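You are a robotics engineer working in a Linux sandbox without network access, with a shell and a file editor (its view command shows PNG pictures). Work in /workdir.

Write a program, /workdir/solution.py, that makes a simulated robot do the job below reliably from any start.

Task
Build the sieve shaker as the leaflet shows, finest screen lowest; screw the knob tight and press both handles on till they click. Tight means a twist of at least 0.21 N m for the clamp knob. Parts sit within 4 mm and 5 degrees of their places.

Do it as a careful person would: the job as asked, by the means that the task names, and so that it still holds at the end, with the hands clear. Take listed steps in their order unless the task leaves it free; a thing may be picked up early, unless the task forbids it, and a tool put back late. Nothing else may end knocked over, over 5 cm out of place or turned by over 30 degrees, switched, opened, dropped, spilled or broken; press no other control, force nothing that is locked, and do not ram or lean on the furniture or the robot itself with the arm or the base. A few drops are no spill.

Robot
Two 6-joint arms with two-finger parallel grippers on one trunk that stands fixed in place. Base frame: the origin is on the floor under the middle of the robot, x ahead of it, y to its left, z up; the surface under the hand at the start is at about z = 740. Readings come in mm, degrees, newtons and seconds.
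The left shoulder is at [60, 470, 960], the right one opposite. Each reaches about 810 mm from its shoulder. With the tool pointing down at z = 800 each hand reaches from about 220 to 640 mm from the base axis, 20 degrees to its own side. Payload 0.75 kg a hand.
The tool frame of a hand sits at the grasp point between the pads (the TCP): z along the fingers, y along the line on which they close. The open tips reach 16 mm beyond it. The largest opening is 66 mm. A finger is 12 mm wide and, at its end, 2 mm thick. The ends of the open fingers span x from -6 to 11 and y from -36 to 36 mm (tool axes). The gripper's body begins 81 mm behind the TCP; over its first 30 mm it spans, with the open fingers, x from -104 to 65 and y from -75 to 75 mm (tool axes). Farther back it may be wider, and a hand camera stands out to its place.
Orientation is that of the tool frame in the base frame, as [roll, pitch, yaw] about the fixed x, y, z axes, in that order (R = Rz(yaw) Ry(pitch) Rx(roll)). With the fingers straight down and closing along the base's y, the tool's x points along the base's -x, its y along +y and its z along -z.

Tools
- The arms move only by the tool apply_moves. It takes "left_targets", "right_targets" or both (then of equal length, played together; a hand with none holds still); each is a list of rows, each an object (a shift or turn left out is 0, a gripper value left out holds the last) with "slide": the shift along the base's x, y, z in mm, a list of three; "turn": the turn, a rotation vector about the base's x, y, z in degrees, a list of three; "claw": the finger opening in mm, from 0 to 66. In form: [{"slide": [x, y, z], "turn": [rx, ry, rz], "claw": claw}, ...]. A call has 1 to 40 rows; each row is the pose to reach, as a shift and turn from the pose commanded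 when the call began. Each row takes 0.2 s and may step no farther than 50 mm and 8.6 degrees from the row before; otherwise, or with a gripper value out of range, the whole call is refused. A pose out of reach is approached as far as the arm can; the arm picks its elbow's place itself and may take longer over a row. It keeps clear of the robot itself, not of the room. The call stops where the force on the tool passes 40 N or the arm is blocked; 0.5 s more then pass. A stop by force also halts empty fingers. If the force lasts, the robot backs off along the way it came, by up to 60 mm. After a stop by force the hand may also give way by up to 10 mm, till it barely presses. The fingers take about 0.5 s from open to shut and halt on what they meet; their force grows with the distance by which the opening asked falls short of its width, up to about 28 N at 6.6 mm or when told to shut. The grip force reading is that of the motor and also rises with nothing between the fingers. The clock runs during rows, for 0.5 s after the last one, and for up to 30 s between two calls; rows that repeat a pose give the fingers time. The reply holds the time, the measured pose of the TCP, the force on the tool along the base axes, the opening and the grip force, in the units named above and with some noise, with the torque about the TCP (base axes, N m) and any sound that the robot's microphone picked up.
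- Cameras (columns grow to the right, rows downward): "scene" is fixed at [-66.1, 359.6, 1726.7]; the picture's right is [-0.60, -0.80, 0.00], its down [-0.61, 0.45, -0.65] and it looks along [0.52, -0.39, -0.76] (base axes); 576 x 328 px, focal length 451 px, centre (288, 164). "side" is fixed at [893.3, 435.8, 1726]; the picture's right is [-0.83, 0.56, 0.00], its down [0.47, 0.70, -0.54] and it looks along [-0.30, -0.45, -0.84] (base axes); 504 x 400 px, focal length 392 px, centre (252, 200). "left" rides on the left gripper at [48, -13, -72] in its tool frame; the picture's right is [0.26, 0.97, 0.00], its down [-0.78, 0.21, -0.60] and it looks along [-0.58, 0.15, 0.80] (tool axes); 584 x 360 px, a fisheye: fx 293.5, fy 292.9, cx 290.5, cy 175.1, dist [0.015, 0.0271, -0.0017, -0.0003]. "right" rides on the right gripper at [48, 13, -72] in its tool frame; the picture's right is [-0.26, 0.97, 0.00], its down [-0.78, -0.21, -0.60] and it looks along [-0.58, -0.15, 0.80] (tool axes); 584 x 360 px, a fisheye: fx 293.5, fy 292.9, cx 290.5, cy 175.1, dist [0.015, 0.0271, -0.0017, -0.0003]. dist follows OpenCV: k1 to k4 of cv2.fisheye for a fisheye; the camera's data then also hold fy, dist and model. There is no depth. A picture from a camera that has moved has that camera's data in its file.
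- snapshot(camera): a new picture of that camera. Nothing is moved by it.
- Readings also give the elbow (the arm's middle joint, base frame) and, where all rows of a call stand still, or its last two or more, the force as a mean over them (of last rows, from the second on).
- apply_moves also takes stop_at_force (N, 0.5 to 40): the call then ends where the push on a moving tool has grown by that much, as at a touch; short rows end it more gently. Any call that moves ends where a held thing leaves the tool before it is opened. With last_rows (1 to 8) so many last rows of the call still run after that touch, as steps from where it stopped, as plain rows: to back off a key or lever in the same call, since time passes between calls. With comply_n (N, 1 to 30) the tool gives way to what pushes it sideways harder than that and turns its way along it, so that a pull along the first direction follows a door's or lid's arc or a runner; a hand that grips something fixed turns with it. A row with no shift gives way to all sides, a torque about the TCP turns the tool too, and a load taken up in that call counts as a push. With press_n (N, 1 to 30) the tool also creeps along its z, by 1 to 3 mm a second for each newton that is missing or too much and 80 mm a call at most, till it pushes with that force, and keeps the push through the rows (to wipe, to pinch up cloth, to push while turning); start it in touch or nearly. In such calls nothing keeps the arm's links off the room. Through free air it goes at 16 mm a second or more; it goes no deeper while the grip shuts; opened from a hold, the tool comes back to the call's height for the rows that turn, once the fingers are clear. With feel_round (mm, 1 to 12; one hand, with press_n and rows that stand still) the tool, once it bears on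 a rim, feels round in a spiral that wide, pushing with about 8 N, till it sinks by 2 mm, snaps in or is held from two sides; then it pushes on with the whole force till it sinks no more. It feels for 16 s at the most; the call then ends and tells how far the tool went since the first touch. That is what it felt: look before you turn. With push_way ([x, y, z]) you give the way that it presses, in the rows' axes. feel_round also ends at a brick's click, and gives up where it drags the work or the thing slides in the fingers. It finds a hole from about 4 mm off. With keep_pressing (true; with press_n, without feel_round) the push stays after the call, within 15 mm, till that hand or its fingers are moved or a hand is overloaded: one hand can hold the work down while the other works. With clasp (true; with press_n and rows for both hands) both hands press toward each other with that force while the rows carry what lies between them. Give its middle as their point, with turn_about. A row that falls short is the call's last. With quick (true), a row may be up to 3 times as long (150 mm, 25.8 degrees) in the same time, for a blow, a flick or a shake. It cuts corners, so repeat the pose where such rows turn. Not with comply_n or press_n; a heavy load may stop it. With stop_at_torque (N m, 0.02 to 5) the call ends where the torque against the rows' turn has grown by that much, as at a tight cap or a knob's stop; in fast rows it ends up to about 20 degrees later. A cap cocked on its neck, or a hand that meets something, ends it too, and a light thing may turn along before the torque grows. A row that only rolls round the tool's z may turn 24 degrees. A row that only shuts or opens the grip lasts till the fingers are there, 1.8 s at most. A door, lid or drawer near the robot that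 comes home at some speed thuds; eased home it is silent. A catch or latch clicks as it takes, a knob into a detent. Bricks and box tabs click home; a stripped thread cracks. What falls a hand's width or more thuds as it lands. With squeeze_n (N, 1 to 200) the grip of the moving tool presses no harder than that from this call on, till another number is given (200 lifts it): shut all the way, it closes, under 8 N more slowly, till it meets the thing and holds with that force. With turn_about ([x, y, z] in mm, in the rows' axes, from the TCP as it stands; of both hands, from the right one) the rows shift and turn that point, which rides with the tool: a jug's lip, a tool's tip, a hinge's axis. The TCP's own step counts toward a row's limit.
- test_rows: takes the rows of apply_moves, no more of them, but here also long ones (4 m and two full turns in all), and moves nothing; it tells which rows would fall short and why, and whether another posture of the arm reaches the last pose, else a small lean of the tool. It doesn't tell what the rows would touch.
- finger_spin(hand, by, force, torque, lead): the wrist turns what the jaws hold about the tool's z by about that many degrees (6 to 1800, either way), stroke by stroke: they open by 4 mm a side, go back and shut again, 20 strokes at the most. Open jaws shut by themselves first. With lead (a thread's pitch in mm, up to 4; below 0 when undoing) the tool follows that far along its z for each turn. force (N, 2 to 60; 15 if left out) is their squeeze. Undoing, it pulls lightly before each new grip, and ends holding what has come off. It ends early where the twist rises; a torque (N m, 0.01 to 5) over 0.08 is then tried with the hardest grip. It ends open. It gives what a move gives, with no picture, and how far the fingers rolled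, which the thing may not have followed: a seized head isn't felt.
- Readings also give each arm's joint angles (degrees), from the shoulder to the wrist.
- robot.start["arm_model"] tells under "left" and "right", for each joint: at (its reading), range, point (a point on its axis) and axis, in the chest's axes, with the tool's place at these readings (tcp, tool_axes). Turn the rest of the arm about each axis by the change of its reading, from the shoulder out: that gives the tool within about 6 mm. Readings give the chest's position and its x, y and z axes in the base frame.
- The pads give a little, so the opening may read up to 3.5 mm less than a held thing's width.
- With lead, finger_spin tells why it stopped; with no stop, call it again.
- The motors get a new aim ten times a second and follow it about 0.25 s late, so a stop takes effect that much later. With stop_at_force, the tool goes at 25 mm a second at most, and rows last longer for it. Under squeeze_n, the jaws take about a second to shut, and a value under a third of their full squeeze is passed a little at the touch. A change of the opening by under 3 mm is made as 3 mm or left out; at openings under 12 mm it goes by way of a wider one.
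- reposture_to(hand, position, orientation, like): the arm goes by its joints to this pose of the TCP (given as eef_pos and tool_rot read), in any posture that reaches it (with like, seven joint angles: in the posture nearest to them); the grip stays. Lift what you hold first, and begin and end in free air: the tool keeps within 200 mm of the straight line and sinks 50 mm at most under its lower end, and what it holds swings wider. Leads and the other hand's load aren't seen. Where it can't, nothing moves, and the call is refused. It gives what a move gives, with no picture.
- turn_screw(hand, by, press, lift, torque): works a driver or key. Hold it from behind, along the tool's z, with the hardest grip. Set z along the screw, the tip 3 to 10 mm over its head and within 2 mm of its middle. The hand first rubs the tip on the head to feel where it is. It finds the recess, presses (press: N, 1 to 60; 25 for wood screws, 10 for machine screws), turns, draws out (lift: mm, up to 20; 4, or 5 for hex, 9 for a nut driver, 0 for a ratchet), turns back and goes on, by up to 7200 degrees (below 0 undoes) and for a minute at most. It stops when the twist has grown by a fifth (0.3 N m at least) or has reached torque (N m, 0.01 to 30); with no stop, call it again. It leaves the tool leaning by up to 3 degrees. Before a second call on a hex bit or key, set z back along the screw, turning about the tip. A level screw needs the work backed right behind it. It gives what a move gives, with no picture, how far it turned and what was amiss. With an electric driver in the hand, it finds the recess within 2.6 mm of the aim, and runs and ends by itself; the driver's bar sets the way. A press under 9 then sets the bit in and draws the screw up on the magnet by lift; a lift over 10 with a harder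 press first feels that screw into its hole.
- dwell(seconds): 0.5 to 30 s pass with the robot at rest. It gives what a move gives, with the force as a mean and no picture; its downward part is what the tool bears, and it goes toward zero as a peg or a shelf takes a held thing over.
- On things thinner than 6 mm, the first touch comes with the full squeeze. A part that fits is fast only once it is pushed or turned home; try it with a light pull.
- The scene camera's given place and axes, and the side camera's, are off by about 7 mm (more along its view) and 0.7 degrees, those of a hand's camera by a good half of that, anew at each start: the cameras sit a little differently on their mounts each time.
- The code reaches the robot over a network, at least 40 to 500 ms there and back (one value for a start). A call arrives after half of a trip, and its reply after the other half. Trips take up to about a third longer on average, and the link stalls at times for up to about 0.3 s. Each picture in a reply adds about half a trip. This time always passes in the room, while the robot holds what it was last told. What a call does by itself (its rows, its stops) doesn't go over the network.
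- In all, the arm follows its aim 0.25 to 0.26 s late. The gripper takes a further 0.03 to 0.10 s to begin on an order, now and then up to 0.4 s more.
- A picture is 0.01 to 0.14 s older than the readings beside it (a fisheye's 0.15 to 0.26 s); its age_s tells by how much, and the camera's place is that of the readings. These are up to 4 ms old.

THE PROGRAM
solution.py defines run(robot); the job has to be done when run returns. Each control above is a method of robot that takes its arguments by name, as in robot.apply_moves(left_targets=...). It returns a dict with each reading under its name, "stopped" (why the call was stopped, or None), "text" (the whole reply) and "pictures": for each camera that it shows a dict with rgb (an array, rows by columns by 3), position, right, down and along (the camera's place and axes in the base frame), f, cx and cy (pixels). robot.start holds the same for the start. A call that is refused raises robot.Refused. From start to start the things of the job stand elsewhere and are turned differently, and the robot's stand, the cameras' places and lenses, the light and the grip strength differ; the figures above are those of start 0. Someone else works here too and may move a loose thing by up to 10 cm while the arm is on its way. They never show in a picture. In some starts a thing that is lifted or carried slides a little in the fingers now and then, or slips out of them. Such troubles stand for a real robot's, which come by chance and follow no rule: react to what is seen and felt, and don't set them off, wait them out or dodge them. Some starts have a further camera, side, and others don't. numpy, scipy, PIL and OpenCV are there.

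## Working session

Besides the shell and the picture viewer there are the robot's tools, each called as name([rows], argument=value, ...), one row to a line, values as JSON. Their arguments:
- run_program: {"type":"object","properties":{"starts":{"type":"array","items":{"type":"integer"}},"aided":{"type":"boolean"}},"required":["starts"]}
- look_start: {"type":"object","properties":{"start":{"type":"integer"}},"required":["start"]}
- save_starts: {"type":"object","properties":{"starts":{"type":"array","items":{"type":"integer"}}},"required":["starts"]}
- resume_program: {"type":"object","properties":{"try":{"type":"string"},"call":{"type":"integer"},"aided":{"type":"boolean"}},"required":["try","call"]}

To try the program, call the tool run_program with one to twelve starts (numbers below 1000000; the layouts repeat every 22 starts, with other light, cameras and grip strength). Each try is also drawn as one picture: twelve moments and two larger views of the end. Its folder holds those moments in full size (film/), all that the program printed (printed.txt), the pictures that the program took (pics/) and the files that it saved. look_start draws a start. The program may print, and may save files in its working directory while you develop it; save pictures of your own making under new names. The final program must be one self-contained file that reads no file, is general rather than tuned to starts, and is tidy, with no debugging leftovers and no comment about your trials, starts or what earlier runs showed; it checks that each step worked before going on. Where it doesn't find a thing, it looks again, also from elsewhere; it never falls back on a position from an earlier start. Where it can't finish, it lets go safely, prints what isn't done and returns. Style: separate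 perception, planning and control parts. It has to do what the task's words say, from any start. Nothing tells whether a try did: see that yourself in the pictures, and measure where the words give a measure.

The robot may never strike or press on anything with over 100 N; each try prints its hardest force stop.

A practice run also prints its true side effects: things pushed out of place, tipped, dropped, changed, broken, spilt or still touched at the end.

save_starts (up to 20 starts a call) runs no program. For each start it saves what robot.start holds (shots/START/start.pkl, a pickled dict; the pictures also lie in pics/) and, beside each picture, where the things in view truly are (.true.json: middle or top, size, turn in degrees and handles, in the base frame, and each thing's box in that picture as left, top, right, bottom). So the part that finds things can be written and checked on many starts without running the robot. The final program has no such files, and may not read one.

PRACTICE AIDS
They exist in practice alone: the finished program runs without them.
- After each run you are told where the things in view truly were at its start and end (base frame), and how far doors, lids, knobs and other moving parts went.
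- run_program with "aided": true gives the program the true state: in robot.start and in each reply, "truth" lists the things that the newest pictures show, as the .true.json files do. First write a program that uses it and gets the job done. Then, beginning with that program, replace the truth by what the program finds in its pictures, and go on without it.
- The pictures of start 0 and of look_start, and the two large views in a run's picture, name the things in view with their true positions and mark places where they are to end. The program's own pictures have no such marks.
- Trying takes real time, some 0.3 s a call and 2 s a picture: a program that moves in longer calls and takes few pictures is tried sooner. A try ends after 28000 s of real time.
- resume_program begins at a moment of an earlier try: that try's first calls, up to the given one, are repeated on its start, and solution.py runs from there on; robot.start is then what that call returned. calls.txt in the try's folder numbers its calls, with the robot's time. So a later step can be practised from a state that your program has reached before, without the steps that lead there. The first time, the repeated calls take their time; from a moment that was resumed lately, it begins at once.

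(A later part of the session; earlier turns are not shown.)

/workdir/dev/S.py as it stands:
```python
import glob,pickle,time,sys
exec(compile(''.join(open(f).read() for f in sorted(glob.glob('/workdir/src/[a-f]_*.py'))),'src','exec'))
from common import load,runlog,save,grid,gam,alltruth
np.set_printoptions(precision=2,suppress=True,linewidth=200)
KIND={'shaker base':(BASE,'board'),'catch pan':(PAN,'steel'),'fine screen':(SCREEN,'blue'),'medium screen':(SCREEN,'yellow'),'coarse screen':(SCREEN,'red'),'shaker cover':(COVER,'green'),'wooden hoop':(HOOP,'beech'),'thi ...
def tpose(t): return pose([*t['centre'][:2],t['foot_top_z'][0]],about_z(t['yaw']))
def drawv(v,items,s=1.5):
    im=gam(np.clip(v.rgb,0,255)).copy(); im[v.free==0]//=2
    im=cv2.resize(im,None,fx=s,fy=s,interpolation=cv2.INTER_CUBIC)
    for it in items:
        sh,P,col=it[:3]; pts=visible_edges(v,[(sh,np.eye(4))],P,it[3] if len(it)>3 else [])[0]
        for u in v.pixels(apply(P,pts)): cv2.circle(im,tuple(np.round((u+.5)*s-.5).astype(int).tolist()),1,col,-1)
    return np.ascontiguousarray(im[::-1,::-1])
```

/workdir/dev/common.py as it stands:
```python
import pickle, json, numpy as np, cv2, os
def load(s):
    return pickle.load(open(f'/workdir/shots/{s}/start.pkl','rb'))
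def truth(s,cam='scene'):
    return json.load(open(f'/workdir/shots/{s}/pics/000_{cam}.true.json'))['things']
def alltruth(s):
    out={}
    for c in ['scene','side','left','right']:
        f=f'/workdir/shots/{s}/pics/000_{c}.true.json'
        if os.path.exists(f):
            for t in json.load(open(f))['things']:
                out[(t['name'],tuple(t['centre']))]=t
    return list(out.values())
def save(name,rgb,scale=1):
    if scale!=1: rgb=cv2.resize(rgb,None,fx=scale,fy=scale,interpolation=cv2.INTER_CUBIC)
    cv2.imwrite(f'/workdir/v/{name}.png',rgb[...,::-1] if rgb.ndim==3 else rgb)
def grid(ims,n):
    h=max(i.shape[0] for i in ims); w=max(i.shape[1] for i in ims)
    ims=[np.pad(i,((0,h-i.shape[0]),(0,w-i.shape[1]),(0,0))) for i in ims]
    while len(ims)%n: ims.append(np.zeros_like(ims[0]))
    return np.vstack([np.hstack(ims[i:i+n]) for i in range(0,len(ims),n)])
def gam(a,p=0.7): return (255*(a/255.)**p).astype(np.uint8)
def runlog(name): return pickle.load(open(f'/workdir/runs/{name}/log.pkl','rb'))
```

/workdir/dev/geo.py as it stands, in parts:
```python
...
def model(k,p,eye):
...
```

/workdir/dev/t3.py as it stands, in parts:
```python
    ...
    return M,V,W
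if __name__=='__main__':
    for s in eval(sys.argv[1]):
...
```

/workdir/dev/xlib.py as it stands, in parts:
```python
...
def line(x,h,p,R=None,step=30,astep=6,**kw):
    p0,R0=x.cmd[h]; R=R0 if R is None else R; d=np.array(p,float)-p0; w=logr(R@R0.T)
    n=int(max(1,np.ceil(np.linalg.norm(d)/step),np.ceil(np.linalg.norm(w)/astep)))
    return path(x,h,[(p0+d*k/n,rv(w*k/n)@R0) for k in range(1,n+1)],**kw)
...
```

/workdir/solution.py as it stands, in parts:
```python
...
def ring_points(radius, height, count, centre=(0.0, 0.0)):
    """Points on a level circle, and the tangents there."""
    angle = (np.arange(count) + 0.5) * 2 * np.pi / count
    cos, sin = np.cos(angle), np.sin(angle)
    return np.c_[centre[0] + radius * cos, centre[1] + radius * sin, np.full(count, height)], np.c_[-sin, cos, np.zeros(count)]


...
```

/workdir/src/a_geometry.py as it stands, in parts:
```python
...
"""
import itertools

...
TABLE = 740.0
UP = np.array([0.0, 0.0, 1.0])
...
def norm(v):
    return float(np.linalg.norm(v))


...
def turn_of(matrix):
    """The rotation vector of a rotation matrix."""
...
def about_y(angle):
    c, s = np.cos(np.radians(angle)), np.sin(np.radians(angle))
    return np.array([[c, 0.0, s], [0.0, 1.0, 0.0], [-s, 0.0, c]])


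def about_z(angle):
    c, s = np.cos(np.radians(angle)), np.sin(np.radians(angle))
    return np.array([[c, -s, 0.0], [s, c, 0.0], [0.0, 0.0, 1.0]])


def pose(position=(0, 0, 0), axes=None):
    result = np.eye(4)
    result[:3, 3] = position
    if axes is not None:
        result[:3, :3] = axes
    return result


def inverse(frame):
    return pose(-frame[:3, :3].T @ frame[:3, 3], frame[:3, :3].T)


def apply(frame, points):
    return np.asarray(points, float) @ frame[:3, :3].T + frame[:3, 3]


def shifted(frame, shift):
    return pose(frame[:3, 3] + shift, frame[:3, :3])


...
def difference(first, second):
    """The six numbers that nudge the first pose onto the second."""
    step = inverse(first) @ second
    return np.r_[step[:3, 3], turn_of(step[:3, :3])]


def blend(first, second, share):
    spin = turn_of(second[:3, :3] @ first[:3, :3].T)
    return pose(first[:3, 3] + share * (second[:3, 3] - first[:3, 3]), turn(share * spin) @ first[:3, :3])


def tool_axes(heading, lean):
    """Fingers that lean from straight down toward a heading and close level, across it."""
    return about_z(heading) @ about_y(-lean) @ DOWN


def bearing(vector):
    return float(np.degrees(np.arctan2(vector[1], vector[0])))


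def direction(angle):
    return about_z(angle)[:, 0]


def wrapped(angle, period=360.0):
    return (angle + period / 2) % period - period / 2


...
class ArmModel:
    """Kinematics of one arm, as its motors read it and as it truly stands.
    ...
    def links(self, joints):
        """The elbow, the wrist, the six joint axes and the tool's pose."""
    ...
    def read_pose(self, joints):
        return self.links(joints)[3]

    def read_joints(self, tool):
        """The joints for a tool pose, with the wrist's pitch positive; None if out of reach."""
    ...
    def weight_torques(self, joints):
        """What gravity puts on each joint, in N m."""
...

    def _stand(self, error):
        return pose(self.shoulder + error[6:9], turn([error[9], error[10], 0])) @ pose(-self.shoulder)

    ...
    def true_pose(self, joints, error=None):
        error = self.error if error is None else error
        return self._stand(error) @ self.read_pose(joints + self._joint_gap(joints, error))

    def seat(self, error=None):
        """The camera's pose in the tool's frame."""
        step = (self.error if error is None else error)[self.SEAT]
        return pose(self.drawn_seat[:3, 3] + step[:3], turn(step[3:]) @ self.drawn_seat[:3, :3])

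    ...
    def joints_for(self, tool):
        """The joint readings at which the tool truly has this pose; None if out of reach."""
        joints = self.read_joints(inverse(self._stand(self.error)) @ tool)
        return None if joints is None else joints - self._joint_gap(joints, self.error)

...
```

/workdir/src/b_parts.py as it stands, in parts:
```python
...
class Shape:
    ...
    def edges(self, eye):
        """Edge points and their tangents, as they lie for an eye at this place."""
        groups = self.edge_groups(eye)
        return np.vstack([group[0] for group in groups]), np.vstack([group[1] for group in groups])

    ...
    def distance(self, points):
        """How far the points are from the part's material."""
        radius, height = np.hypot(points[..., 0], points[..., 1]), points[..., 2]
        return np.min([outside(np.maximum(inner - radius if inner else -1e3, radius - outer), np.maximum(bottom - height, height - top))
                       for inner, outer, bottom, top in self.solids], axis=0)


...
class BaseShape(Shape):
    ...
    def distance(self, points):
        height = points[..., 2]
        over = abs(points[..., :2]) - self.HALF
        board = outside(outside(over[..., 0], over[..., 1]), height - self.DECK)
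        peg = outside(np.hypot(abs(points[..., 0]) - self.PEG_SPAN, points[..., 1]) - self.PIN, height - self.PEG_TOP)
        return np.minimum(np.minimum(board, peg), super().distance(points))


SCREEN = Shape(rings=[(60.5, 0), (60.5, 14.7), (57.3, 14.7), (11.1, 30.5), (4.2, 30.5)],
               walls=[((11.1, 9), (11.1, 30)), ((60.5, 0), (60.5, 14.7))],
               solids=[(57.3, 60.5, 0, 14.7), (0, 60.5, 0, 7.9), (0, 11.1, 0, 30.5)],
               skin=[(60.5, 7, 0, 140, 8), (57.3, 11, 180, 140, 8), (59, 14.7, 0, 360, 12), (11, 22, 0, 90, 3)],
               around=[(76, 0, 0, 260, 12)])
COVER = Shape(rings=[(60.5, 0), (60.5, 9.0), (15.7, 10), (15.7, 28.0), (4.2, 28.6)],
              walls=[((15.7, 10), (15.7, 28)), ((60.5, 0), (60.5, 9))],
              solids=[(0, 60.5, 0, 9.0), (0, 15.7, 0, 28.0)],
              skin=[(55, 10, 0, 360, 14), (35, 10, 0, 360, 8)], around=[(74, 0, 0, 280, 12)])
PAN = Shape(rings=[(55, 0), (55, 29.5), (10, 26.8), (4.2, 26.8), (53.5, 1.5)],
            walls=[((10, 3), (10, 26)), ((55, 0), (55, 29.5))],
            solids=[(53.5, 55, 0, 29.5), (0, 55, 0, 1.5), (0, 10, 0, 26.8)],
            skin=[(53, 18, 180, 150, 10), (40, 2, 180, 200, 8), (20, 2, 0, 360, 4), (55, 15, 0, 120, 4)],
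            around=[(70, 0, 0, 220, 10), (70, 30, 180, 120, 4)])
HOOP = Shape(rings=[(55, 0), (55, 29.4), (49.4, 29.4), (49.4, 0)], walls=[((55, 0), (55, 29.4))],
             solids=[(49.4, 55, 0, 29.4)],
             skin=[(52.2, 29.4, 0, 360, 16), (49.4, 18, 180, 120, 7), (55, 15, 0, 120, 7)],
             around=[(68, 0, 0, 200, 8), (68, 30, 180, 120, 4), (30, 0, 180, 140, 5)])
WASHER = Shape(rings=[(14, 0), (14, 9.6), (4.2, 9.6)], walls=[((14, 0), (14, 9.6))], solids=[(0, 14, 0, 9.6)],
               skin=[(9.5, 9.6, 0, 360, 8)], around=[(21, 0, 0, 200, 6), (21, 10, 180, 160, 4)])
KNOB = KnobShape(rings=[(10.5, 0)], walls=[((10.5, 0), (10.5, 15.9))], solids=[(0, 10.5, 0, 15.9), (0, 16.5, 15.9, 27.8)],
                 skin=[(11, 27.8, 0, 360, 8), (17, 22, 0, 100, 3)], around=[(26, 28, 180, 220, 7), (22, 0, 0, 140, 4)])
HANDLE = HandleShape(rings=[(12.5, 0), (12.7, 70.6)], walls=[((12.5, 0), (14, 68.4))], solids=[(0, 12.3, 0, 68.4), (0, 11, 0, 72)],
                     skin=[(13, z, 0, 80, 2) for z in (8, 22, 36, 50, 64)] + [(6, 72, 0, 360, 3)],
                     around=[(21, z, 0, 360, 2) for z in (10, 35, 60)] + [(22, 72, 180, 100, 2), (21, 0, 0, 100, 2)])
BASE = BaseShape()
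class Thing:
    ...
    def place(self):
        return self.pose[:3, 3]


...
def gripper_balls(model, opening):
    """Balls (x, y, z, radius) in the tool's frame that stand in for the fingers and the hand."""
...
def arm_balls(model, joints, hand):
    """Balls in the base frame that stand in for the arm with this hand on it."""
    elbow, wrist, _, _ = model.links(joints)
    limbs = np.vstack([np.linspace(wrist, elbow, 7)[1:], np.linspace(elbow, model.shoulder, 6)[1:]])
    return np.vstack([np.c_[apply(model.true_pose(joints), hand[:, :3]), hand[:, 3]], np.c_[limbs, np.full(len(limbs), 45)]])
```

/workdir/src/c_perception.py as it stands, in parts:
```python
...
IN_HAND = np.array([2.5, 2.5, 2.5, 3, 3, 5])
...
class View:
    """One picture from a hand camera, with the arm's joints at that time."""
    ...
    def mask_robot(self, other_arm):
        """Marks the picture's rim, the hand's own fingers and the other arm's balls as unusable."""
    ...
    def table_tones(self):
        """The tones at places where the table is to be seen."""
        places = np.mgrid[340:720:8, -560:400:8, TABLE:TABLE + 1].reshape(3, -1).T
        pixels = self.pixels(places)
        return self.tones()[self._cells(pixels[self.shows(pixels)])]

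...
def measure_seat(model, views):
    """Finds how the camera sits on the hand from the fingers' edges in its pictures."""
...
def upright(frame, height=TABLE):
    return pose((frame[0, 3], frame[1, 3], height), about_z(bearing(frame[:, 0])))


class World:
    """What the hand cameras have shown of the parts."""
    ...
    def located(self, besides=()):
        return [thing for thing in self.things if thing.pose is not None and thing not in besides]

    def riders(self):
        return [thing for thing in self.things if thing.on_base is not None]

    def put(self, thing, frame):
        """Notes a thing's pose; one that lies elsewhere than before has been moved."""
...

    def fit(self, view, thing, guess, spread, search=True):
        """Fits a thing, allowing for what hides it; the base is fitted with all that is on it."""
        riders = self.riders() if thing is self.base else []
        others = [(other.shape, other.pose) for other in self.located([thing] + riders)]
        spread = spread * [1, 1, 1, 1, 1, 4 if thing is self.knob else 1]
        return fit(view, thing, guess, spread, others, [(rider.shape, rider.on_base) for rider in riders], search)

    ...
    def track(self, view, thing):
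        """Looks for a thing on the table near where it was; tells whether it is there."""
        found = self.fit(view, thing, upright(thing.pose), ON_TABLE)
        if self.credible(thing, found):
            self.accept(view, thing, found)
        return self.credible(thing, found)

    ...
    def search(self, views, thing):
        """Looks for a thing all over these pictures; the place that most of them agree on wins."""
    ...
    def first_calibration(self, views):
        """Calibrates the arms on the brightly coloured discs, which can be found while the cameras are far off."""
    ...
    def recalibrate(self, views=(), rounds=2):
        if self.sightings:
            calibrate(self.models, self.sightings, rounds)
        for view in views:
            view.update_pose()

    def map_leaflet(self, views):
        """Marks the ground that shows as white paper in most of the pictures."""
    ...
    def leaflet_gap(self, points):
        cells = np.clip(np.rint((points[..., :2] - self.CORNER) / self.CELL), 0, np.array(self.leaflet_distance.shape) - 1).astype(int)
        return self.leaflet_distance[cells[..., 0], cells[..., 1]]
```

View /workdir/v/a.png

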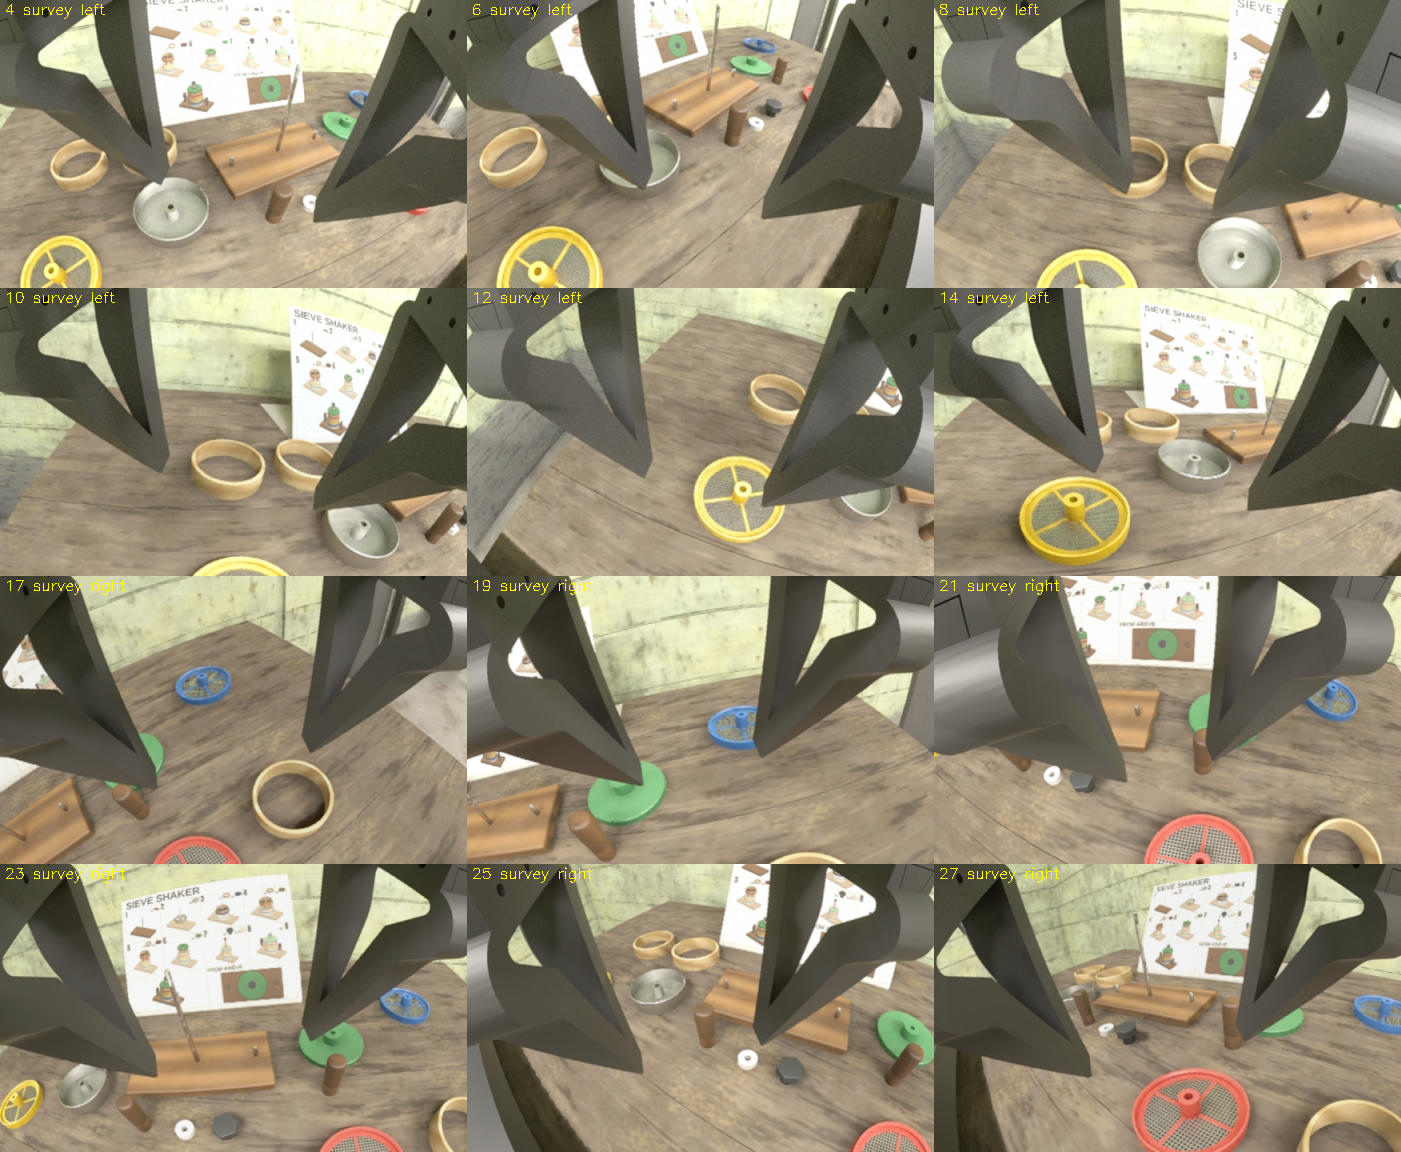

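```bash
cd /workdir; cat > src/d_planning.py <<'EOF'
# ======================================================================================
# Planning
# ======================================================================================

class Hold:
    """How a part is held: the tool's point `pad` meets it at `height`, and `aside` from its axis."""

    def __init__(self, pad, height, width, leans, aside=0.0):
        self.pad, self.height, self.width, self.leans, self.aside = np.array(pad, float), height, width, leans, aside
        self.opening = width + 20
        self.grips = list(itertools.product(leans, (-1, 1) if aside else (0,)))

    def tool(self, place, heading, grip):
        lean, side = grip
        axes = tool_axes(heading, lean)
        return pose(place + self.height * UP + side * self.aside * direction(heading + 90) - axes @ self.pad, axes)


HOLDS = {PAN: Hold((4, 0, 7), 20.5, 20, (53, 56, 50, 44, 36)),
         SCREEN: Hold((4, 0, 7), 23, 22, (45, 52, 38, 58, 30)),
         COVER: Hold((4, 0, 7), 21.5, 31, (45, 52, 38, 58, 30)),
         HOOP: Hold((4, 0, 7), 21, 5.5, (45, 52, 38, 58, 30), aside=52.2),
         WASHER: Hold((6, 0, 11), 7, 28, (38, 45, 30, 20)),
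         KNOB: Hold((0, 0, 9), 22, 33, (0, 20, 35, 48)),
         HANDLE: Hold((4, 0, 5), 36, 27, (45, 52, 38, 60, 30, 20))}
PEG_HOLD = Hold((4, 0, 9), BASE.PEG_TOP - 7, 8, (40, 30, 48, 20))
FINGERTIP_PRESS = Hold((4, 0, 15.3), HANDLE.height, -20, (0, 8, 16, 24))
STANDOFF = 70.0
LIFT = 30.0


class Socket:
    """A part's place on the base, and the height of its foot when it first meets what guides it there."""

    def __init__(self, seat, entry, centre=(0.0, 0.0)):
        self.seat, self.entry, self.centre = seat, entry, centre

    def at(self, height):
        return np.array([*self.centre, height])


Choice = collections.namedtuple("Choice", "cost heading")


def backed(tool, distance):
    return shifted(tool, -distance * tool[:3, 2])


def eased(model, first, last, step):
    """Joint readings, one a row, that go straight from the first to the last and slow down at the end."""
    ends = [model.read_pose(first + share * (last - first)) for share in np.linspace(0, 1, 5)]
    moves = np.array([difference(one, other) for one, other in zip(ends, ends[1:])])
    rows = 4 * max(np.linalg.norm(moves[:, :3], axis=1).max() / step, np.linalg.norm(moves[:, 3:], axis=1).max() / 6)
    time = np.linspace(0, 1, int(1.3 * max(rows, abs(last - first).max() / 10)) + 2)[1:]
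    return list(first + (time - 0.5 * np.sin(2 * np.pi * time) / (2 * np.pi))[:, None] * (last - first))


class Planner:
    """Chooses holds, free spots, viewpoints and paths that keep clear of all that the world holds."""

    MARGIN = 25.0
    SCREWING_REACH = 525.0

    def __init__(self, world):
        self.world = world

    def gaps(self, balls, besides=(), other_arm=None):
        """For each set of balls, its clearance from the table, the leaflet, each near thing and the other arm."""
        points, radii = balls[..., :3], balls[..., 3]
        distances = [points[..., 2] - TABLE, self.world.leaflet_gap(points) - 5]
        for thing in self.world.located(besides):
            if (np.linalg.norm(points[..., :2] - thing.place[:2], axis=-1) - radii).min() < thing.shape.radius + 80:
                distances.append(thing.shape.distance(apply(inverse(thing.pose), points)))
        if other_arm is not None:
            some = np.vstack([other_arm[other_arm[:, 3] > 1], other_arm[other_arm[:, 3] <= 1][::6]])
            distances.append((np.linalg.norm(points[..., None, :] - some[:, :3], axis=-1) - some[:, 3]).min(-1) - 20)
        return (np.array(distances) - radii).min(-1)

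    def cost(self, model, tools, hand, besides=(), other_arm=None):
        """Zero where the arm reaches these poses with room all round; infinite where it cannot take them."""
        joints = [model.joints_for(tool) for tool in tools]
        room = min(model.room(stop) for stop in joints)
        if room < 0:
            return np.inf
        gaps = self.gaps(np.array([arm_balls(model, stop, hand) for stop in joints]), besides, other_arm).min(1)
        if gaps.min() < 0.5:
            return np.inf
        return (np.maximum(14 - gaps, 0) ** 2).sum() / 12 + max(12 - room, 0) ** 2 / 20

    def choices(self, model, thing, place, rise=LIFT, grips=None, hold=None, flats=None):
        """For each grip, the best heading at which the hand can take or leave the thing here and raise it by so much."""
        hold = hold or HOLDS[thing.shape]
        hand = gripper_balls(model, hold.opening)
        ahead = bearing(place - model.shoulder)
        swings = np.arange(-80, 81, 10) if flats is None else wrapped(flats - ahead, 60) + np.arange(-120, 121, 60)
        best = {}
        for grip, swing in itertools.product(hold.grips if grips is None else grips, swings):
            tool = hold.tool(place, ahead + swing, grip)
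            stops = [backed(tool, distance) for distance in (0, STANDOFF / 2, STANDOFF)]
            stops += [shifted(tool, height * UP) for height in np.arange(rise, 0, -35)]
            cost = self.cost(model, stops, hand, [thing]) + (swing / 40) ** 2 + 0.5 * hold.leans.index(grip[0])
            if cost < best.get(grip, (np.inf,))[0]:
                best[grip] = Choice(cost, ahead + swing)
        return best

    def picks(self, model, thing, grips=None):
        flats = bearing(thing.pose[:, 0]) + 90 if thing.shape is KNOB else None
        return self.choices(model, thing, thing.place, grips=grips, flats=flats)

    def mounts(self, model, thing, socket):
        """The ways to lower the thing onto its socket; the knob has to lie along the wrist's roll."""
        top = BASE.PEG_TOP if thing.shape is HANDLE else BASE.ROD_TOP
        grips = [(0, 0)] if thing.shape is KNOB else None
        return self.choices(model, thing, apply(self.world.base.pose, socket.at(socket.seat)), top + LIFT - socket.seat, grips)

    @staticmethod
    def common_grip(takes, leaves):
        """The cheapest grip that serves at both ends, with its cost."""
        return min(((takes[grip].cost + leaves[grip].cost, grip) for grip in takes if grip in leaves), default=(np.inf, None))

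    def free_spots(self, thing, near, keep_clear=()):
        """Places on the table with room for the thing, the roomier and the nearer to the given point first."""
        spots = np.mgrid[390:680:15, -600:400:15, TABLE:TABLE + 1].reshape(3, -1).T
        bodies = [(other.shape, other.pose) for other in self.world.located([thing])] + list(keep_clear)
        room = np.min([self.world.leaflet_gap(spots)] + [shape.distance(apply(inverse(frame), spots + 5 * UP)) for shape, frame in bodies], 0)
        room -= thing.shape.radius
        penalty = np.linalg.norm(spots[:, :2] - near[:2], axis=1) + 4 * np.maximum(45 - room, 0)
        penalty[room < 10] = np.inf
        while np.isfinite(penalty.min()):
            spot = spots[penalty.argmin()]
            yield spot
            penalty[np.linalg.norm(spots - spot, axis=1) < 25] = np.inf

    def shift(self, model, thing, taker, wanted, keep_clear=()):
        """How one arm can set the thing where the taker gets it with a wanted grip: cost, grip and spot."""
        takes, found = self.picks(model, thing), []
        near = (model.shoulder + taker.shoulder) / 2 + ((340, 60, 0) if model is not taker else (400, 150 * model.sign, 0))
        for spot in itertools.islice(self.free_spots(thing, near, keep_clear), 14 if takes else 0):
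            cost, grip = self.common_grip(takes, self.choices(model, thing, spot, grips=list(takes)))
            if grip is not None:
                cost += self.common_grip(self.choices(taker, thing, spot, grips=list(wanted)), wanted)[0]
            if np.isfinite(cost):
                found.append((cost, grip, spot))
            if len(found) == 3:
                break
        return min(found, key=lambda way: way[0], default=(np.inf, None, None))

    def viewpoints(self, model, target, distance, dip, other_arm):
        """Poses from which the hand's camera looks down at the target between the open fingers."""
        hand = gripper_balls(model, 66)
        for swing in (0, 25, -25, 50, -50):
            heading = bearing(target - model.shoulder) + swing
            sight = about_z(heading) @ about_y(dip)[:, 0]
            axes = tool_axes(heading + 9 * model.sign, 62 - dip)
            tools = [pose(target - (distance + more) * sight - axes @ model.seat()[:3, 3], axes) for more in range(0, 300, 30)]
            yield from itertools.islice((tool for tool in tools if self.cost(model, [tool], hand, (), other_arm) < 3), 1)

    @staticmethod
    def raised(model, joints, height):
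        """The joints that hold the tool at least this high, drawn toward the shoulder as far as need be."""
        tool = model.true_pose(joints)
        inward = -direction(bearing(tool[:3, 3] - model.shoulder))
        for back in range(0, 160, 20):
            found = model.joints_for(shifted(tool, max(height - tool[2, 3], 0) * UP + back * inward))
            if model.room(found) > 2:
                return found
        return joints

    def route(self, model, start, goal, hand, other_arm, step):
        """Rows of joints from start to goal with a margin all round, or None; near its ends the margin may be less."""
        def spare(stops):
            path = np.array([start] + [joints for first, last in zip(stops, stops[1:]) for joints in eased(model, first, last, 20)])
            balls = np.array([arm_balls(model, joints, hand) for joints in path])
            gaps = self.gaps(balls, (), other_arm)
            places = balls[:, 0, :3]
            needed = np.minimum(gaps[:, :1] - 1.5 + 0.25 * np.linalg.norm(places - places[0], axis=1),
                                gaps[:, -1:] - 1.5 + 0.25 * np.linalg.norm(places - places[-1], axis=1))
            return (gaps - np.minimum(needed, self.MARGIN)).min()

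        def detours():
            yield []
            for height in (880, 940, 1000, 1050, 1100):
                up, over = self.raised(model, start, height), self.raised(model, goal, height)
                yield from ([up], [over], [up, over])
            chance = np.random.default_rng(0)
            for _ in range(40):
                up, over = (self.raised(model, end, chance.uniform(820, 1060)) for end in (start, goal))
                yield [up, np.clip((up + over) / 2 + chance.normal((0, -15, 10, 0, 0, 0), 14), model.LOW, model.HIGH), over]

        best = (-8, None)
        for vias in detours():
            stops = [start, *vias, goal]
            best = max(best, (spare(stops), stops), key=lambda way: way[0])
            if best[0] >= 0:
                break
        if best[1] is None:
            return None
        return [joints for first, last in zip(best[1], best[1][1:]) for joints in eased(model, first, last, step)]

    def near_peg(self, model):
        base = self.world.base
        return min((apply(base.pose, [*peg, 0]) for peg in BASE.pegs), key=lambda peg: norm(peg - model.shoulder))

    def towed(self, peg, pull):
        """The poses through which the base trails when a peg is pulled along a line."""
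        frame = self.world.base.pose
        on_base = apply(inverse(frame), peg)
        poses = []
        for share in np.linspace(0, 1, int(norm(pull) / 20) + 2)[1:]:
            tail = apply(frame, -on_base)
            axes = about_z(bearing(peg + share * pull - tail) - bearing(on_base))
            frame = pose(peg + share * pull - axes @ on_base, axes)
            poses.append(frame)
        return poses

    def tow(self, model):
        """How to pull the base to where an upright hand reaches the knob: hand poses, swept poses, things in the way."""
        base = self.world.base
        peg, hand = self.near_peg(model), gripper_balls(model, PEG_HOLD.opening)
        loose = self.world.located([base] + self.world.riders())
        outline = BASE.edges(UP * 1e4)[0][:, :2]
        outline = np.c_[outline, np.full(len(outline), 5)]
        ways = []
        for end in np.mgrid[440:660:20, -560:-200:20, TABLE:TABLE + 1].reshape(3, -1).T:
            swept = self.towed(peg, end - peg)
            reach = norm((swept[-1][:3, 3] - model.shoulder)[:2])
            rim = np.array([apply(frame, outline) for frame in swept])
            if not 440 < reach < self.SCREWING_REACH or rim[..., 0].min() < 350 or self.world.leaflet_gap(rim).min() < 12:
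                continue
            blocking = [thing for thing in loose if min(BASE.distance(apply(inverse(frame), thing.place + 5 * UP)) for frame in swept)
                        < thing.shape.radius + 14]
            askew = abs(wrapped(bearing(swept[-1][:, 0]) - bearing(swept[-1][:3, 3] - model.shoulder) - 90, 180))
            ways.append((10 * len(blocking) + askew / 3 + norm(end - peg) / 60, end, swept, blocking))
        best = (np.inf, None, None, None)
        for penalty, end, swept, blocking in sorted(ways, key=lambda way: way[0])[:12]:
            for grip, swing in itertools.product(PEG_HOLD.grips, range(-30, 46, 15)):
                places = np.linspace(peg, end, len(swept) + 1)
                tools = [PEG_HOLD.tool(place, bearing(place - model.shoulder) + swing, grip) for place in places]
                cost = penalty + (swing / 40) ** 2 + self.cost(model, [tools[0], backed(tools[0], STANDOFF)], hand, blocking)
                if cost < best[0]:
                    cost += self.cost(model, tools[::2] + [backed(tools[-1], STANDOFF)], hand, blocking + [base] + self.world.riders())
                if cost < best[0]:
                    best = (cost, tools, swept, blocking)
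        return best[1:]


EOF
sed -i 's/^import itertools/import collections\nimport itertools/' src/a_geometry.py
cat > dev/t4.py <<'EOF'
from S import *
def world_of(s):
    M={h:ArmModel(h) for h in('left','right')}; W=World(list(M.values())); T=alltruth(s)
    for th in W.things:
        t=[t for t in T if KIND[t['name']]==(th.shape,th.colour)]
        if t: T.remove(t[0]); th.pose=tpose(t[0])
    return M,W
if __name__=='__main__':
  for s in eval(sys.argv[1]):
    t0=time.time(); M,W=world_of(s); P=Planner(W); R,Lm=M['right'],M['left']; out=[]
    if any(t.pose is None for t in W.things): print(s,'missing'); continue
    hoops=sorted(W.hoops,key=lambda h:norm(h.place-R.shoulder))
    seq=[(W.pan,20),(W.screens[0],44),(hoops[0],52),(W.screens[1],76),(hoops[1],84),(W.screens[2],108),(hoops[2],116),(W.cover,139),(W.washer,168),(None,0),(W.knob,178),(W.handles[0],20),(W.handles[1],20)]
    for th,z in seq:
        if th is None:
            tools,swept,blk=P.tow(R)
            if tools is None: out.append('NO TOW'); break
            for b in blk:
                c,g,spot=P.shift(R,b,R,{g:Choice(0,0) for g in HOLDS[b.shape].grips[:1]},[(BASE,f) for f in swept]); out.append(f'aside {b.name} {c:.0f} {spot}'); b.pose=pose(spot)
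            W.put(W.base,swept[-1]); out.append('tow %d,%d y%d'%(*swept[-1][:2,3],bearing(swept[-1][:,0]))); continue
        so=Socket(z,0,BASE.pegs[W.handles.index(th)] if th.shape is HANDLE else (0,0))
        m=P.mounts(R,th,so); c,g=P.common_grip(P.picks(R,th,list(m)),m); o=f'{th.name[:4]} {c:.0f}' if m else f'{th.name} NOMOUNT'
        if c>25:
            c2,g2,spot=min((P.shift(a,th,R,m) for a in(Lm,R)),key=lambda w:w[0]); o+=f' >{c2:.0f} {g2} {None if spot is None else spot[:2]}'
        else: o+=f' L{g[0]}'
        th.on_base=pose(so.at(z)); th.pose=W.base.pose@th.on_base
        if th.shape is HANDLE:
            pr=P.choices(R,th,th.place,20,hold=FINGERTIP_PRESS); o+=' press %s'%str(min(((round(c.cost),g[0],round(c.heading)) for g,c in pr.items()),default=None))
        out.append(o)
    print(s,'t%.0f'%(time.time()-t0),' | '.join(out))
EOF
cd dev; export OMP_NUM_THREADS=1; (python t4.py 'range(0,4)' > /tmp/a.txt 2>&1 &  python t4.py 'range(4,8)' > /tmp/b.txt 2>&1; wait); cat /tmp/a.txt /tmp/b.txt
```

```text
0 t11 pan inf >7 (53, 0) [390. 105.] | fine 3 L52 | hoop 7 L45 | medi inf >7 (45, 0) [405. 135.] | hoop inf >12 (45, 1) [405. 135.] | coar 2 L45 | hoop inf >13 (45, -1) [405. 135.] | cove 1 L45 | wash 18 L38 | aside handle 2 [ 435. -315.  740.] | tow 577,-460 y-88 | knob 1 L0 | hand 2 L45 press (1, 0, 2) | hand 3 L45 press (1, 0, 0)
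1 t7 pan 8 L53 | fine 2 L52 | hoop 7 L45 | medi inf >4 (45, 0) [390. 105.] | hoop inf >10 (45, -1) [405. 105.] | coar 1 L45 | hoop inf >10 (45, -1) [405. 105.] | cove 1 L45 | wash 18 L38 | tow 584,-460 y-92 | knob 0 L0 | hand 3 L45 press (1, 0, -8) | hand 2 L45 press (0, 0, 0)
2 t7 pan 5 L53 | fine 2 L52 | hoop 7 L45 | medi inf >3 (45, 0) [390.  60.] | hoop inf >10 (45, -1) [390.  60.] | coar 1 L45 | hoop inf >10 (45, 1) [390.  60.] | cove 1 L45 | wash 18 L30 | tow 582,-460 y-91 | knob 2 L0 | hand 3 L45 press (1, 0, 2) | hand 2 L45 press (0, 0, 0)
3 t9 pan 3 L53 | fine 2 L52 | hoop 7 L45 | medi inf >3 (45, 0) [390.  60.] | hoop inf >10 (45, -1) [390.   0.] | coar 2 L45 | hoop inf >11 (45, -1) [390.   0.] | cove 1 L45 | wash 23 L38 | aside handle 2 [ 450. -315.  740.] | tow 576,-440 y-88 | knob 0 L0 | hand 7 L45 press (1, 0, 4) | hand 2 L45 press (0, 0, 2)
4 t9 pan inf >5 (53, 0) [390.  75.] | fine 4 L52 | hoop 7 L45 | medi inf >3 (45, 0) [390.  90.] | hoop inf >10 (45, -1) [390.  75.] | coar 2 L45 | hoop inf >9 (45, 1) [390.  75.] | cove 2 L45 | wash 17 L38 | aside handle 2 [ 450. -315.  740.] | tow 580,-460 y-90 | knob 0 L0 | hand 3 L45 press (1, 0, 2) | hand 2 L45 press (0, 0, 0)
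5 t8 pan 7 L53 | fine 2 L52 | hoop 8 L45 | medi inf >3 (45, 0) [390.  90.] | hoop inf >10 (45, 1) [405.  90.] | coar 1 L45 | hoop inf >10 (45, -1) [405.  90.] | cove 1 L45 | wash 20 L38 | tow 581,-460 y-90 | knob 0 L0 | hand 3 L45 press (1, 0, 2) | hand 2 L45 press (0, 0, 0)
6 t9 pan 5 L53 | fine 2 L52 | hoop 7 L45 | medi inf >3 (45, 0) [405.  60.] | hoop inf >9 (45, 1) [390.  30.] | coar 1 L45 | hoop inf >10 (45, -1) [390.  30.] | cove 1 L45 | wash 29 >47 (38, 0) [405.  30.] | tow 580,-460 y-90 | knob 0 L0 | hand inf >4 (45, 0) [405.  60.] press (1, 0, 2) | hand 2 L45 press (0, 0, 0)
7 t7 pan 6 L53 | fine 2 L52 | hoop 7 L45 | medi inf >3 (45, 0) [405.  90.] | hoop inf >10 (45, -1) [405. 120.] | coar 2 L45 | hoop inf >10 (45, 1) [405. 120.] | cove 1 L45 | wash 21 L38 | tow 573,-460 y-97 | knob 0 L0 | hand 3 L45 press (1, 0, -8) | hand 2 L45 press (1, 0, -10)
```

```bash
cd /workdir; python - <<'EOF'
import re
p='src/d_planning.py'; s=open(p).read()
s=s.replace("10 * len(blocking) + askew / 3 + norm(end - peg) / 60","10 * len(blocking) + askew / 8 + norm(end - peg) / 40")
open(p,'w').write(s)
p='src/a_geometry.py'; s=open(p).read()
s=s.replace('''    def _stand(self, error):''','''    def push_torques(self, joints, force):
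        """What a force on the TCP puts on each joint, in N m."""
        elbow, wrist, axes, tool = self.links(joints)
        levers = tool[:3, 3] - np.array([self.shoulder, self.shoulder, elbow, wrist, wrist, wrist])
        return (axes * np.cross(levers, force)).sum(1) / 1000

    def _stand(self, error):''')
open(p,'w').write(s)
EOF
cat > src/e_control.py <<'EOF'
# ======================================================================================
# Control: moving an arm
# ======================================================================================

class Trouble(Exception):
    """A step did not work."""


class Link:
    """Calls the robot and keeps its newest readings."""

    def __init__(self, robot):
        self.robot = robot
        self.readings = robot.start

    def call(self, name, **arguments):
        try:
            self.readings = getattr(self.robot, name)(**arguments)
        except self.robot.Refused as refusal:
            raise Trouble(f"the robot refused {name}: {refusal}")
        return self.readings

    def picture(self, camera):
        return self.robot.snapshot(camera=camera)["pictures"][camera]

    def heard(self, *sounds):
        return any("heard" in line and sound in line for line in self.readings["text"].splitlines() for sound in sounds)


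class Arm:
    """Moves one arm to true poses, allowing for the sag and the friction of its joints."""

    SAG = np.array([0.0, 0.135, 0.13, 0.6, 0.2, 0.0])
    FRICTION = np.array([0.08, 0.3, 0.3, 0.17, 0.18, 0.2])
    FRICTION_BY_LOAD = np.array([0.0, 0.05, 0.02, 0.0, 0.0, 0.0])

    def __init__(self, link, side):
        self.link, self.side = link, side
        self.model = ArmModel(side)
        self.aim = self.read_pose()
        self.aim_known = False
        self.trim = np.zeros(6)
        self.load = None
        self.load_pose = None

    def reading(self, name):
        return self.link.readings[f"{self.side}_{name}"]

    def read_pose(self):
        return pose(self.reading("eef_pos"), Rotation.from_euler("xyz", self.reading("tool_rot"), degrees=True).as_matrix())

    def joints(self):
        return self.model.read_joints(self.read_pose())

    def pose(self):
        return self.model.true_pose(self.joints())

    def width(self):
        return float(self.reading("width"))

    def twist(self):
        """The torque about the vertical that the hand meets, in N m."""
        return float(self.reading("wrist_torque")[2])

    def hand_balls(self, opening=None):
        """Balls in the tool's frame for the hand and for what it holds."""
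        balls = gripper_balls(self.model, self.width() if opening is None else opening)
        if self.load is None:
            return balls
        shape = self.load.shape
        rims = np.vstack([ring_points(shape.radius - 2, height, int(6 + shape.radius / 3))[0] for height in (2, shape.height / 2)]
                         + [ring_points(0.6 * shape.radius, 2, 12)[0], [(0, 0, 2)]])
        return np.vstack([balls, np.c_[apply(self.load_pose, rims), np.full(len(rims), 2)]])

    def balls(self):
        return arm_balls(self.model, self.joints(), gripper_balls(self.model, self.width()))

    def _aim_for(self, joints, sense, push=0.0):
        load = self.model.weight_torques(joints) + self.model.push_torques(joints, push * UP)
        lead = sense * (self.FRICTION + self.FRICTION_BY_LOAD * abs(load)) - self.SAG * load + self.trim
        return self.model.read_pose(joints + lead)

    def anchor(self):
        """In free air: commands the present pose outright, since rows count from the commanded one."""
        if not self.aim_known:
            aim = self._aim_for(self.joints(), 0)
            self.link.call("reposture_to", hand=self.side, position=aim[:3, 3].tolist(), like=list(self.reading("joint angles")),
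                           orientation=Rotation.from_matrix(aim[:3, :3]).as_euler("xyz", degrees=True).tolist())
            self.aim, self.aim_known = aim, True

    def lose_aim(self):
        self.aim, self.aim_known = self._aim_for(self.joints(), 0), False

    def send(self, aims, claw=None, **options):
        """Plays commanded poses, one a row."""
        for first in range(0, len(aims), 40):
            batch = aims[first:first + 40]
            rows = [{"slide": (aim[:3, 3] - self.aim[:3, 3]).tolist(), "turn": turn_of(aim[:3, :3] @ self.aim[:3, :3].T).tolist()}
                    for aim in batch]
            if claw is not None:
                rows = [dict(row, claw=float(claw)) for row in rows]
            reply = self.link.call("apply_moves", **{self.side + "_targets": rows}, **options)
            if reply["stopped"]:
                self.lose_aim()
                raise Trouble(f"the {self.side} arm was stopped: {reply['stopped']}")
            self.aim, self.aim_known = batch[-1], self.aim_known and "out of reach" not in reply["text"]

    def follow(self, path, claw=None, rest=1, relax=False):
        """Runs through joint readings, one a row.  Relaxed, it ends with no strain against friction."""
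        aims, previous, last_aim, sense = [], self.joints(), self.aim, np.zeros(6)
        for joints in path:
            # A joint has to be led by its friction; one that stands already right is left alone.
            moving = abs(joints - previous) > 0.03
            sense = np.where(moving, np.sign(joints - previous), sense)
            previous = np.where(moving, joints, previous)
            aim = self._aim_for(joints, sense)
            step = difference(last_aim, aim)
            pieces = int(np.ceil(max(norm(step[:3]) / 48, norm(step[3:]) / 8.2, 1)))
            aims += [blend(last_aim, aim, (k + 1) / pieces) for k in range(pieces)]
            last_aim = aim
        self.send(aims + [last_aim] * rest + ([self._aim_for(path[-1], 0)] if relax else []), claw)

    def trace(self, tools, **options):
        """Runs through true poses, one a row; returns by how much it misses the last."""
        path = [self.model.joints_for(tool) for tool in tools]
        if min(self.model.room(joints) for joints in path) < -7:
            raise Trouble(f"the way leaves the {self.side} arm's reach")
        self.follow(path, **options)
        return self.pose()[:3, 3] - tools[-1][:3, 3]

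    def glide(self, tool, step=14.0, **options):
        """Moves along a straight line."""
        here = self.pose()
        way = difference(here, tool)
        rows = int(max(norm(way[:3]) / step, norm(way[3:]) / 4)) + 1
        return self.trace([blend(here, tool, (k + 1) / rows) for k in range(rows)], **options)

    def settle(self, tool, tolerance):
        """Goes to a pose in free air, and corrects until it is met."""
        miss = self.glide(tool)
        for _ in range(5):
            if norm(miss * (1, 1, 0.6)) < tolerance:
                break
            self.trim = np.clip(self.trim + 0.4 * (self.model.joints_for(tool) - self.joints()), -0.8, 0.8)
            miss = self.glide(tool)
        return miss

    def spiral(self, tool, first, last, radius, rows):
        """Sinks from one height over the pose to another in widening circles, so that a part finds its way in."""
        share = np.arange(1, rows + 1) / rows
        radii = radius * np.minimum(1.15 * share, 1) * (share < 1)
        return self.trace([shifted(tool, radii[k] * direction(60 * k) + (first + (last - first) * share[k]) * UP) for k in range(rows)])

    def press(self, tool, forces):
        """Bears straight down at a pose with each of these forces in turn, one a row."""
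        joints = self.model.joints_for(tool)
        self.send([self._aim_for(joints, 0, force) for force in forces])

    def roll(self, angle, step=23.5, **options):
        """Turns the last joint alone."""
        rows = int(abs(angle) / step) + 1
        self.send([self.aim @ pose(axes=about_z(angle * (k + 1) / rows)) for k in range(rows)], **options)

    def grip(self, opening, rows=2):
        self.send([self.aim] * rows, opening)
        return self.width()


EOF
cat > src/f_skills.py <<'EOF'
# ======================================================================================
# Control: looking, fetching and setting down
# ======================================================================================

class Handler:
    """Finds parts with the hand cameras and moves them about the table."""

    # Tool position, heading, lean and finger opening.
    SURVEY = {"left": [((350, 100, 990), -35, 15, 66), ((330, 190, 930), -60, 12, 50), ((440, 230, 970), -10, 14, 36),
                       ((430, 340, 930), -25, 25, 66), ((330, 330, 960), 5, 5, 50), ((300, 260, 900), -35, 30, 66)],
              "right": [((400, -400, 990), -15, 8, 66), ((470, -430, 930), 10, 22, 50), ((420, -300, 960), 35, 5, 36),
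                        ((400, -200, 1000), 25, 18, 66), ((330, -130, 960), 55, 10, 50), ((340, -380, 900), 60, 25, 66)]}

    def __init__(self, robot):
        self.link = Link(robot)
        self.left, self.right = self.arms = [Arm(self.link, side) for side in ("left", "right")]
        self.world = World([arm.model for arm in self.arms])
        self.planner = Planner(self.world)

    def other(self, arm):
        return self.left if arm is self.right else self.right

    def look(self, arm):
        view = View(self.link.picture(arm.side), arm.model, arm.joints(), arm.width())
        view.mask_robot(self.other(arm).balls())
        view.table_tone = self.world.table_tones.get(arm.model)
        return view

    def travel(self, arm, tool, claw=None):
        """Takes the hand to a pose along a planned path."""
        arm.anchor()
        goal = arm.model.joints_for(tool)
        if arm.model.room(goal) < -5:
            raise Trouble(f"a pose lies beyond the {arm.side} arm's reach")
        hand = arm.hand_balls(max(arm.width(), claw or 0))
        path = self.planner.route(arm.model, arm.joints(), goal, hand, self.other(arm).balls(), 26 if arm.load else 36)
        if path is None:
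            raise Trouble(f"the {arm.side} arm has no free path")
        arm.trim[:] = 0
        arm.follow(path, claw, relax=True)

    def park(self, arm):
        tool = pose((300, -410 * arm.model.sign, 1000), tool_axes(10 * arm.model.sign, 10))
        if norm(arm.pose()[:3, 3] - tool[:3, 3]) > 20:
            self.travel(arm, tool)

    def survey_views(self, arm):
        views = []
        for position, heading, lean, opening in self.SURVEY[arm.side]:
            self.travel(arm, pose(position, tool_axes(heading, lean)), opening)
            views.append(self.look(arm))
        return views

    def survey(self):
        """Calibrates both arms and finds the parts."""
        world, views = self.world, []
        for arm in self.arms:
            own, other_arm = self.survey_views(arm), self.other(arm).balls()
            self.park(arm)
            measure_seat(arm.model, own)
            for view in own:
                view.mask_robot(other_arm)
            views += own
        world.first_calibration(views)
        world.map_leaflet(views)
        for thing in world.things:
            if world.search(views, thing) and thing.shape.radius > 40:
                world.recalibrate(views)
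        for thing in world.located():
            for view in sorted(views, key=lambda view: -norm(view.eye - thing.place))[-4:]:
                world.track(view, thing)

    def view_of(self, arm, target, distance, dip, skip=0):
        """A picture of the target from one of the viewpoints that the arm can take, or None."""
        tools = list(itertools.islice(self.planner.viewpoints(arm.model, target, distance, dip, self.other(arm).balls()), skip + 1))
        if not tools:
            return None
        self.travel(arm, tools[-1], None if arm.load else 66)
        return self.look(arm)

    def find(self, thing):
        """Looks for a thing that is not where it was: first round its old place, then all over the table."""
        world, free = self.world, [arm for arm in self.arms if arm.load is None]
        if thing.pose is not None:
            arm = min(free, key=lambda arm: norm(thing.place - arm.model.shoulder))
            views = [self.view_of(arm, thing.place, 330, dip, skip) for skip, dip in ((0, 50), (1, 42))]
            if world.search([view for view in views if view], thing):
                return
        for arm in free:
            if self.other(arm).load is None:
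                self.park(self.other(arm))
            if world.search(self.survey_views(arm), thing):
                return
        raise Trouble(f"the {thing.name} cannot be found")

    def approach(self, arm, thing, grip):
        """Brings the open hand before a thing; returns the heading to take it with, or None if it lies elsewhere."""
        hold = HOLDS[thing.shape]
        choice = self.planner.picks(arm.model, thing, [grip]).get(grip)
        if choice is None:
            return None
        self.travel(arm, backed(hold.tool(thing.place, choice.heading, grip), STANDOFF), hold.opening)
        view, moves = self.look(arm), thing.moves
        if not self.world.track(view, thing) and not self.world.search([view], thing):
            self.find(thing)
            return None
        if thing.moves != moves:
            return None
        if thing.shape is KNOB:
            return choice.heading + wrapped(bearing(thing.pose[:, 0]) + 90 - choice.heading, 60)
        return choice.heading

    def take(self, arm, thing, heading, grip):
        """From before a thing: closes on it and lifts it."""
        hold = HOLDS[thing.shape]
        tool = hold.tool(thing.place, heading, grip)
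        arm.glide(backed(tool, 25))
        arm.settle(tool, 1.0)
        width = arm.grip(0)
        if not hold.width - 5 < width < hold.width + 3.5:
            arm.grip(hold.opening)
            arm.glide(backed(tool, STANDOFF))
            raise Trouble(f"the fingers missed the {thing.name}")
        arm.load, arm.load_pose = thing, inverse(tool) @ pose(thing.place, about_z(heading - 90))
        self.world.lift(thing)
        arm.glide(shifted(tool, LIFT * UP))

    def pick(self, arm, thing, grip):
        """Picks a thing up; tells whether it lay where it was thought to."""
        self.park(self.other(arm))
        heading = self.approach(arm, thing, grip)
        if heading is not None:
            self.take(arm, thing, heading, grip)
        return heading is not None

    @staticmethod
    def carrying(arm, place, heading):
        """The tool's pose that has the held thing upright at this place."""
        return pose(place, about_z(heading - 90)) @ inverse(arm.load_pose)

    def check_load(self, arm):
        """Measures how the held thing lies in the fingers; returns the picture."""
        thing = arm.load
        if arm.width() < 0.5 * HOLDS[thing.shape].width - 1:
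            raise Trouble(f"the {thing.name} has left the fingers")
        view = self.look(arm)
        found = fit(view, thing, arm.pose() @ arm.load_pose, IN_HAND)
        if found.edges > 0.3:
            arm.load_pose = inverse(arm.pose()) @ found.pose
        return view

    def release(self, arm):
        """Opens the fingers and draws them back."""
        thing, tool = arm.load, arm.pose()
        self.world.put(thing, tool @ arm.load_pose)
        arm.load = None
        arm.follow([arm.joints()])
        arm.grip(HOLDS[thing.shape].opening)
        arm.glide(backed(tool, STANDOFF), relax=True)

    def set_down(self, arm, spot, heading):
        thing = arm.load
        self.travel(arm, self.carrying(arm, spot + LIFT * UP, heading))
        self.check_load(arm)
        arm.glide(self.carrying(arm, spot + 6 * UP, heading))
        arm.glide(self.carrying(arm, spot - 2 * UP, heading), step=3)
        self.release(arm)
        thing.pose = upright(thing.pose)
        if not self.world.track(self.look(arm), thing):
            self.find(thing)

    def shift(self, thing, wanted, keep_clear=()):
        """Sets a thing on a free spot where the right hand gets it with one of the wanted grips."""
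        ways = [(*self.planner.shift(arm.model, thing, self.right.model, wanted, keep_clear), arm) for arm in self.arms]
        _, grip, spot, arm = min(ways, key=lambda way: way[0])
        if grip is None:
            raise Trouble(f"neither hand can take the {thing.name}")
        if self.pick(arm, thing, grip):
            self.set_down(arm, spot, self.planner.choices(arm.model, thing, spot, grips=[grip])[grip].heading)

    def fetch(self, thing, wanted):
        """Gets a thing into the right hand with one of the wanted grips, which it returns."""
        for _ in range(8):
            if thing.pose is None:
                self.find(thing)
            grip = self.planner.common_grip(self.planner.picks(self.right.model, thing, list(wanted)), wanted)[1]
            if grip is None:
                self.shift(thing, wanted)
            elif self.pick(self.right, thing, grip):
                return grip
        raise Trouble(f"the {thing.name} could not be fetched")


EOF
python - <<'EOF'
p='/workdir/src/c_perception.py'; s=open(p).read()
s=s.replace('''    def fit(self, view, thing, guess, spread, search=True):''','''    @staticmethod
    def lift(thing):
        """Notes that a thing has gone into a hand."""
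        thing.pose = thing.on_base = None
        thing.moves += 1

    def fit(self, view, thing, guess, spread, search=True):''')
open(p,'w').write(s)
EOF
cat > dev/mk.sh <<'EOF'
#!/bin/bash
cd /workdir; cat src/[a-z]_*.py dev/devlib.py dev/$1.py > solution.py
EOF
sed -i 's/\[a-f\]_/[a-z]_/' dev/S.py
```

```text
(no output)
```

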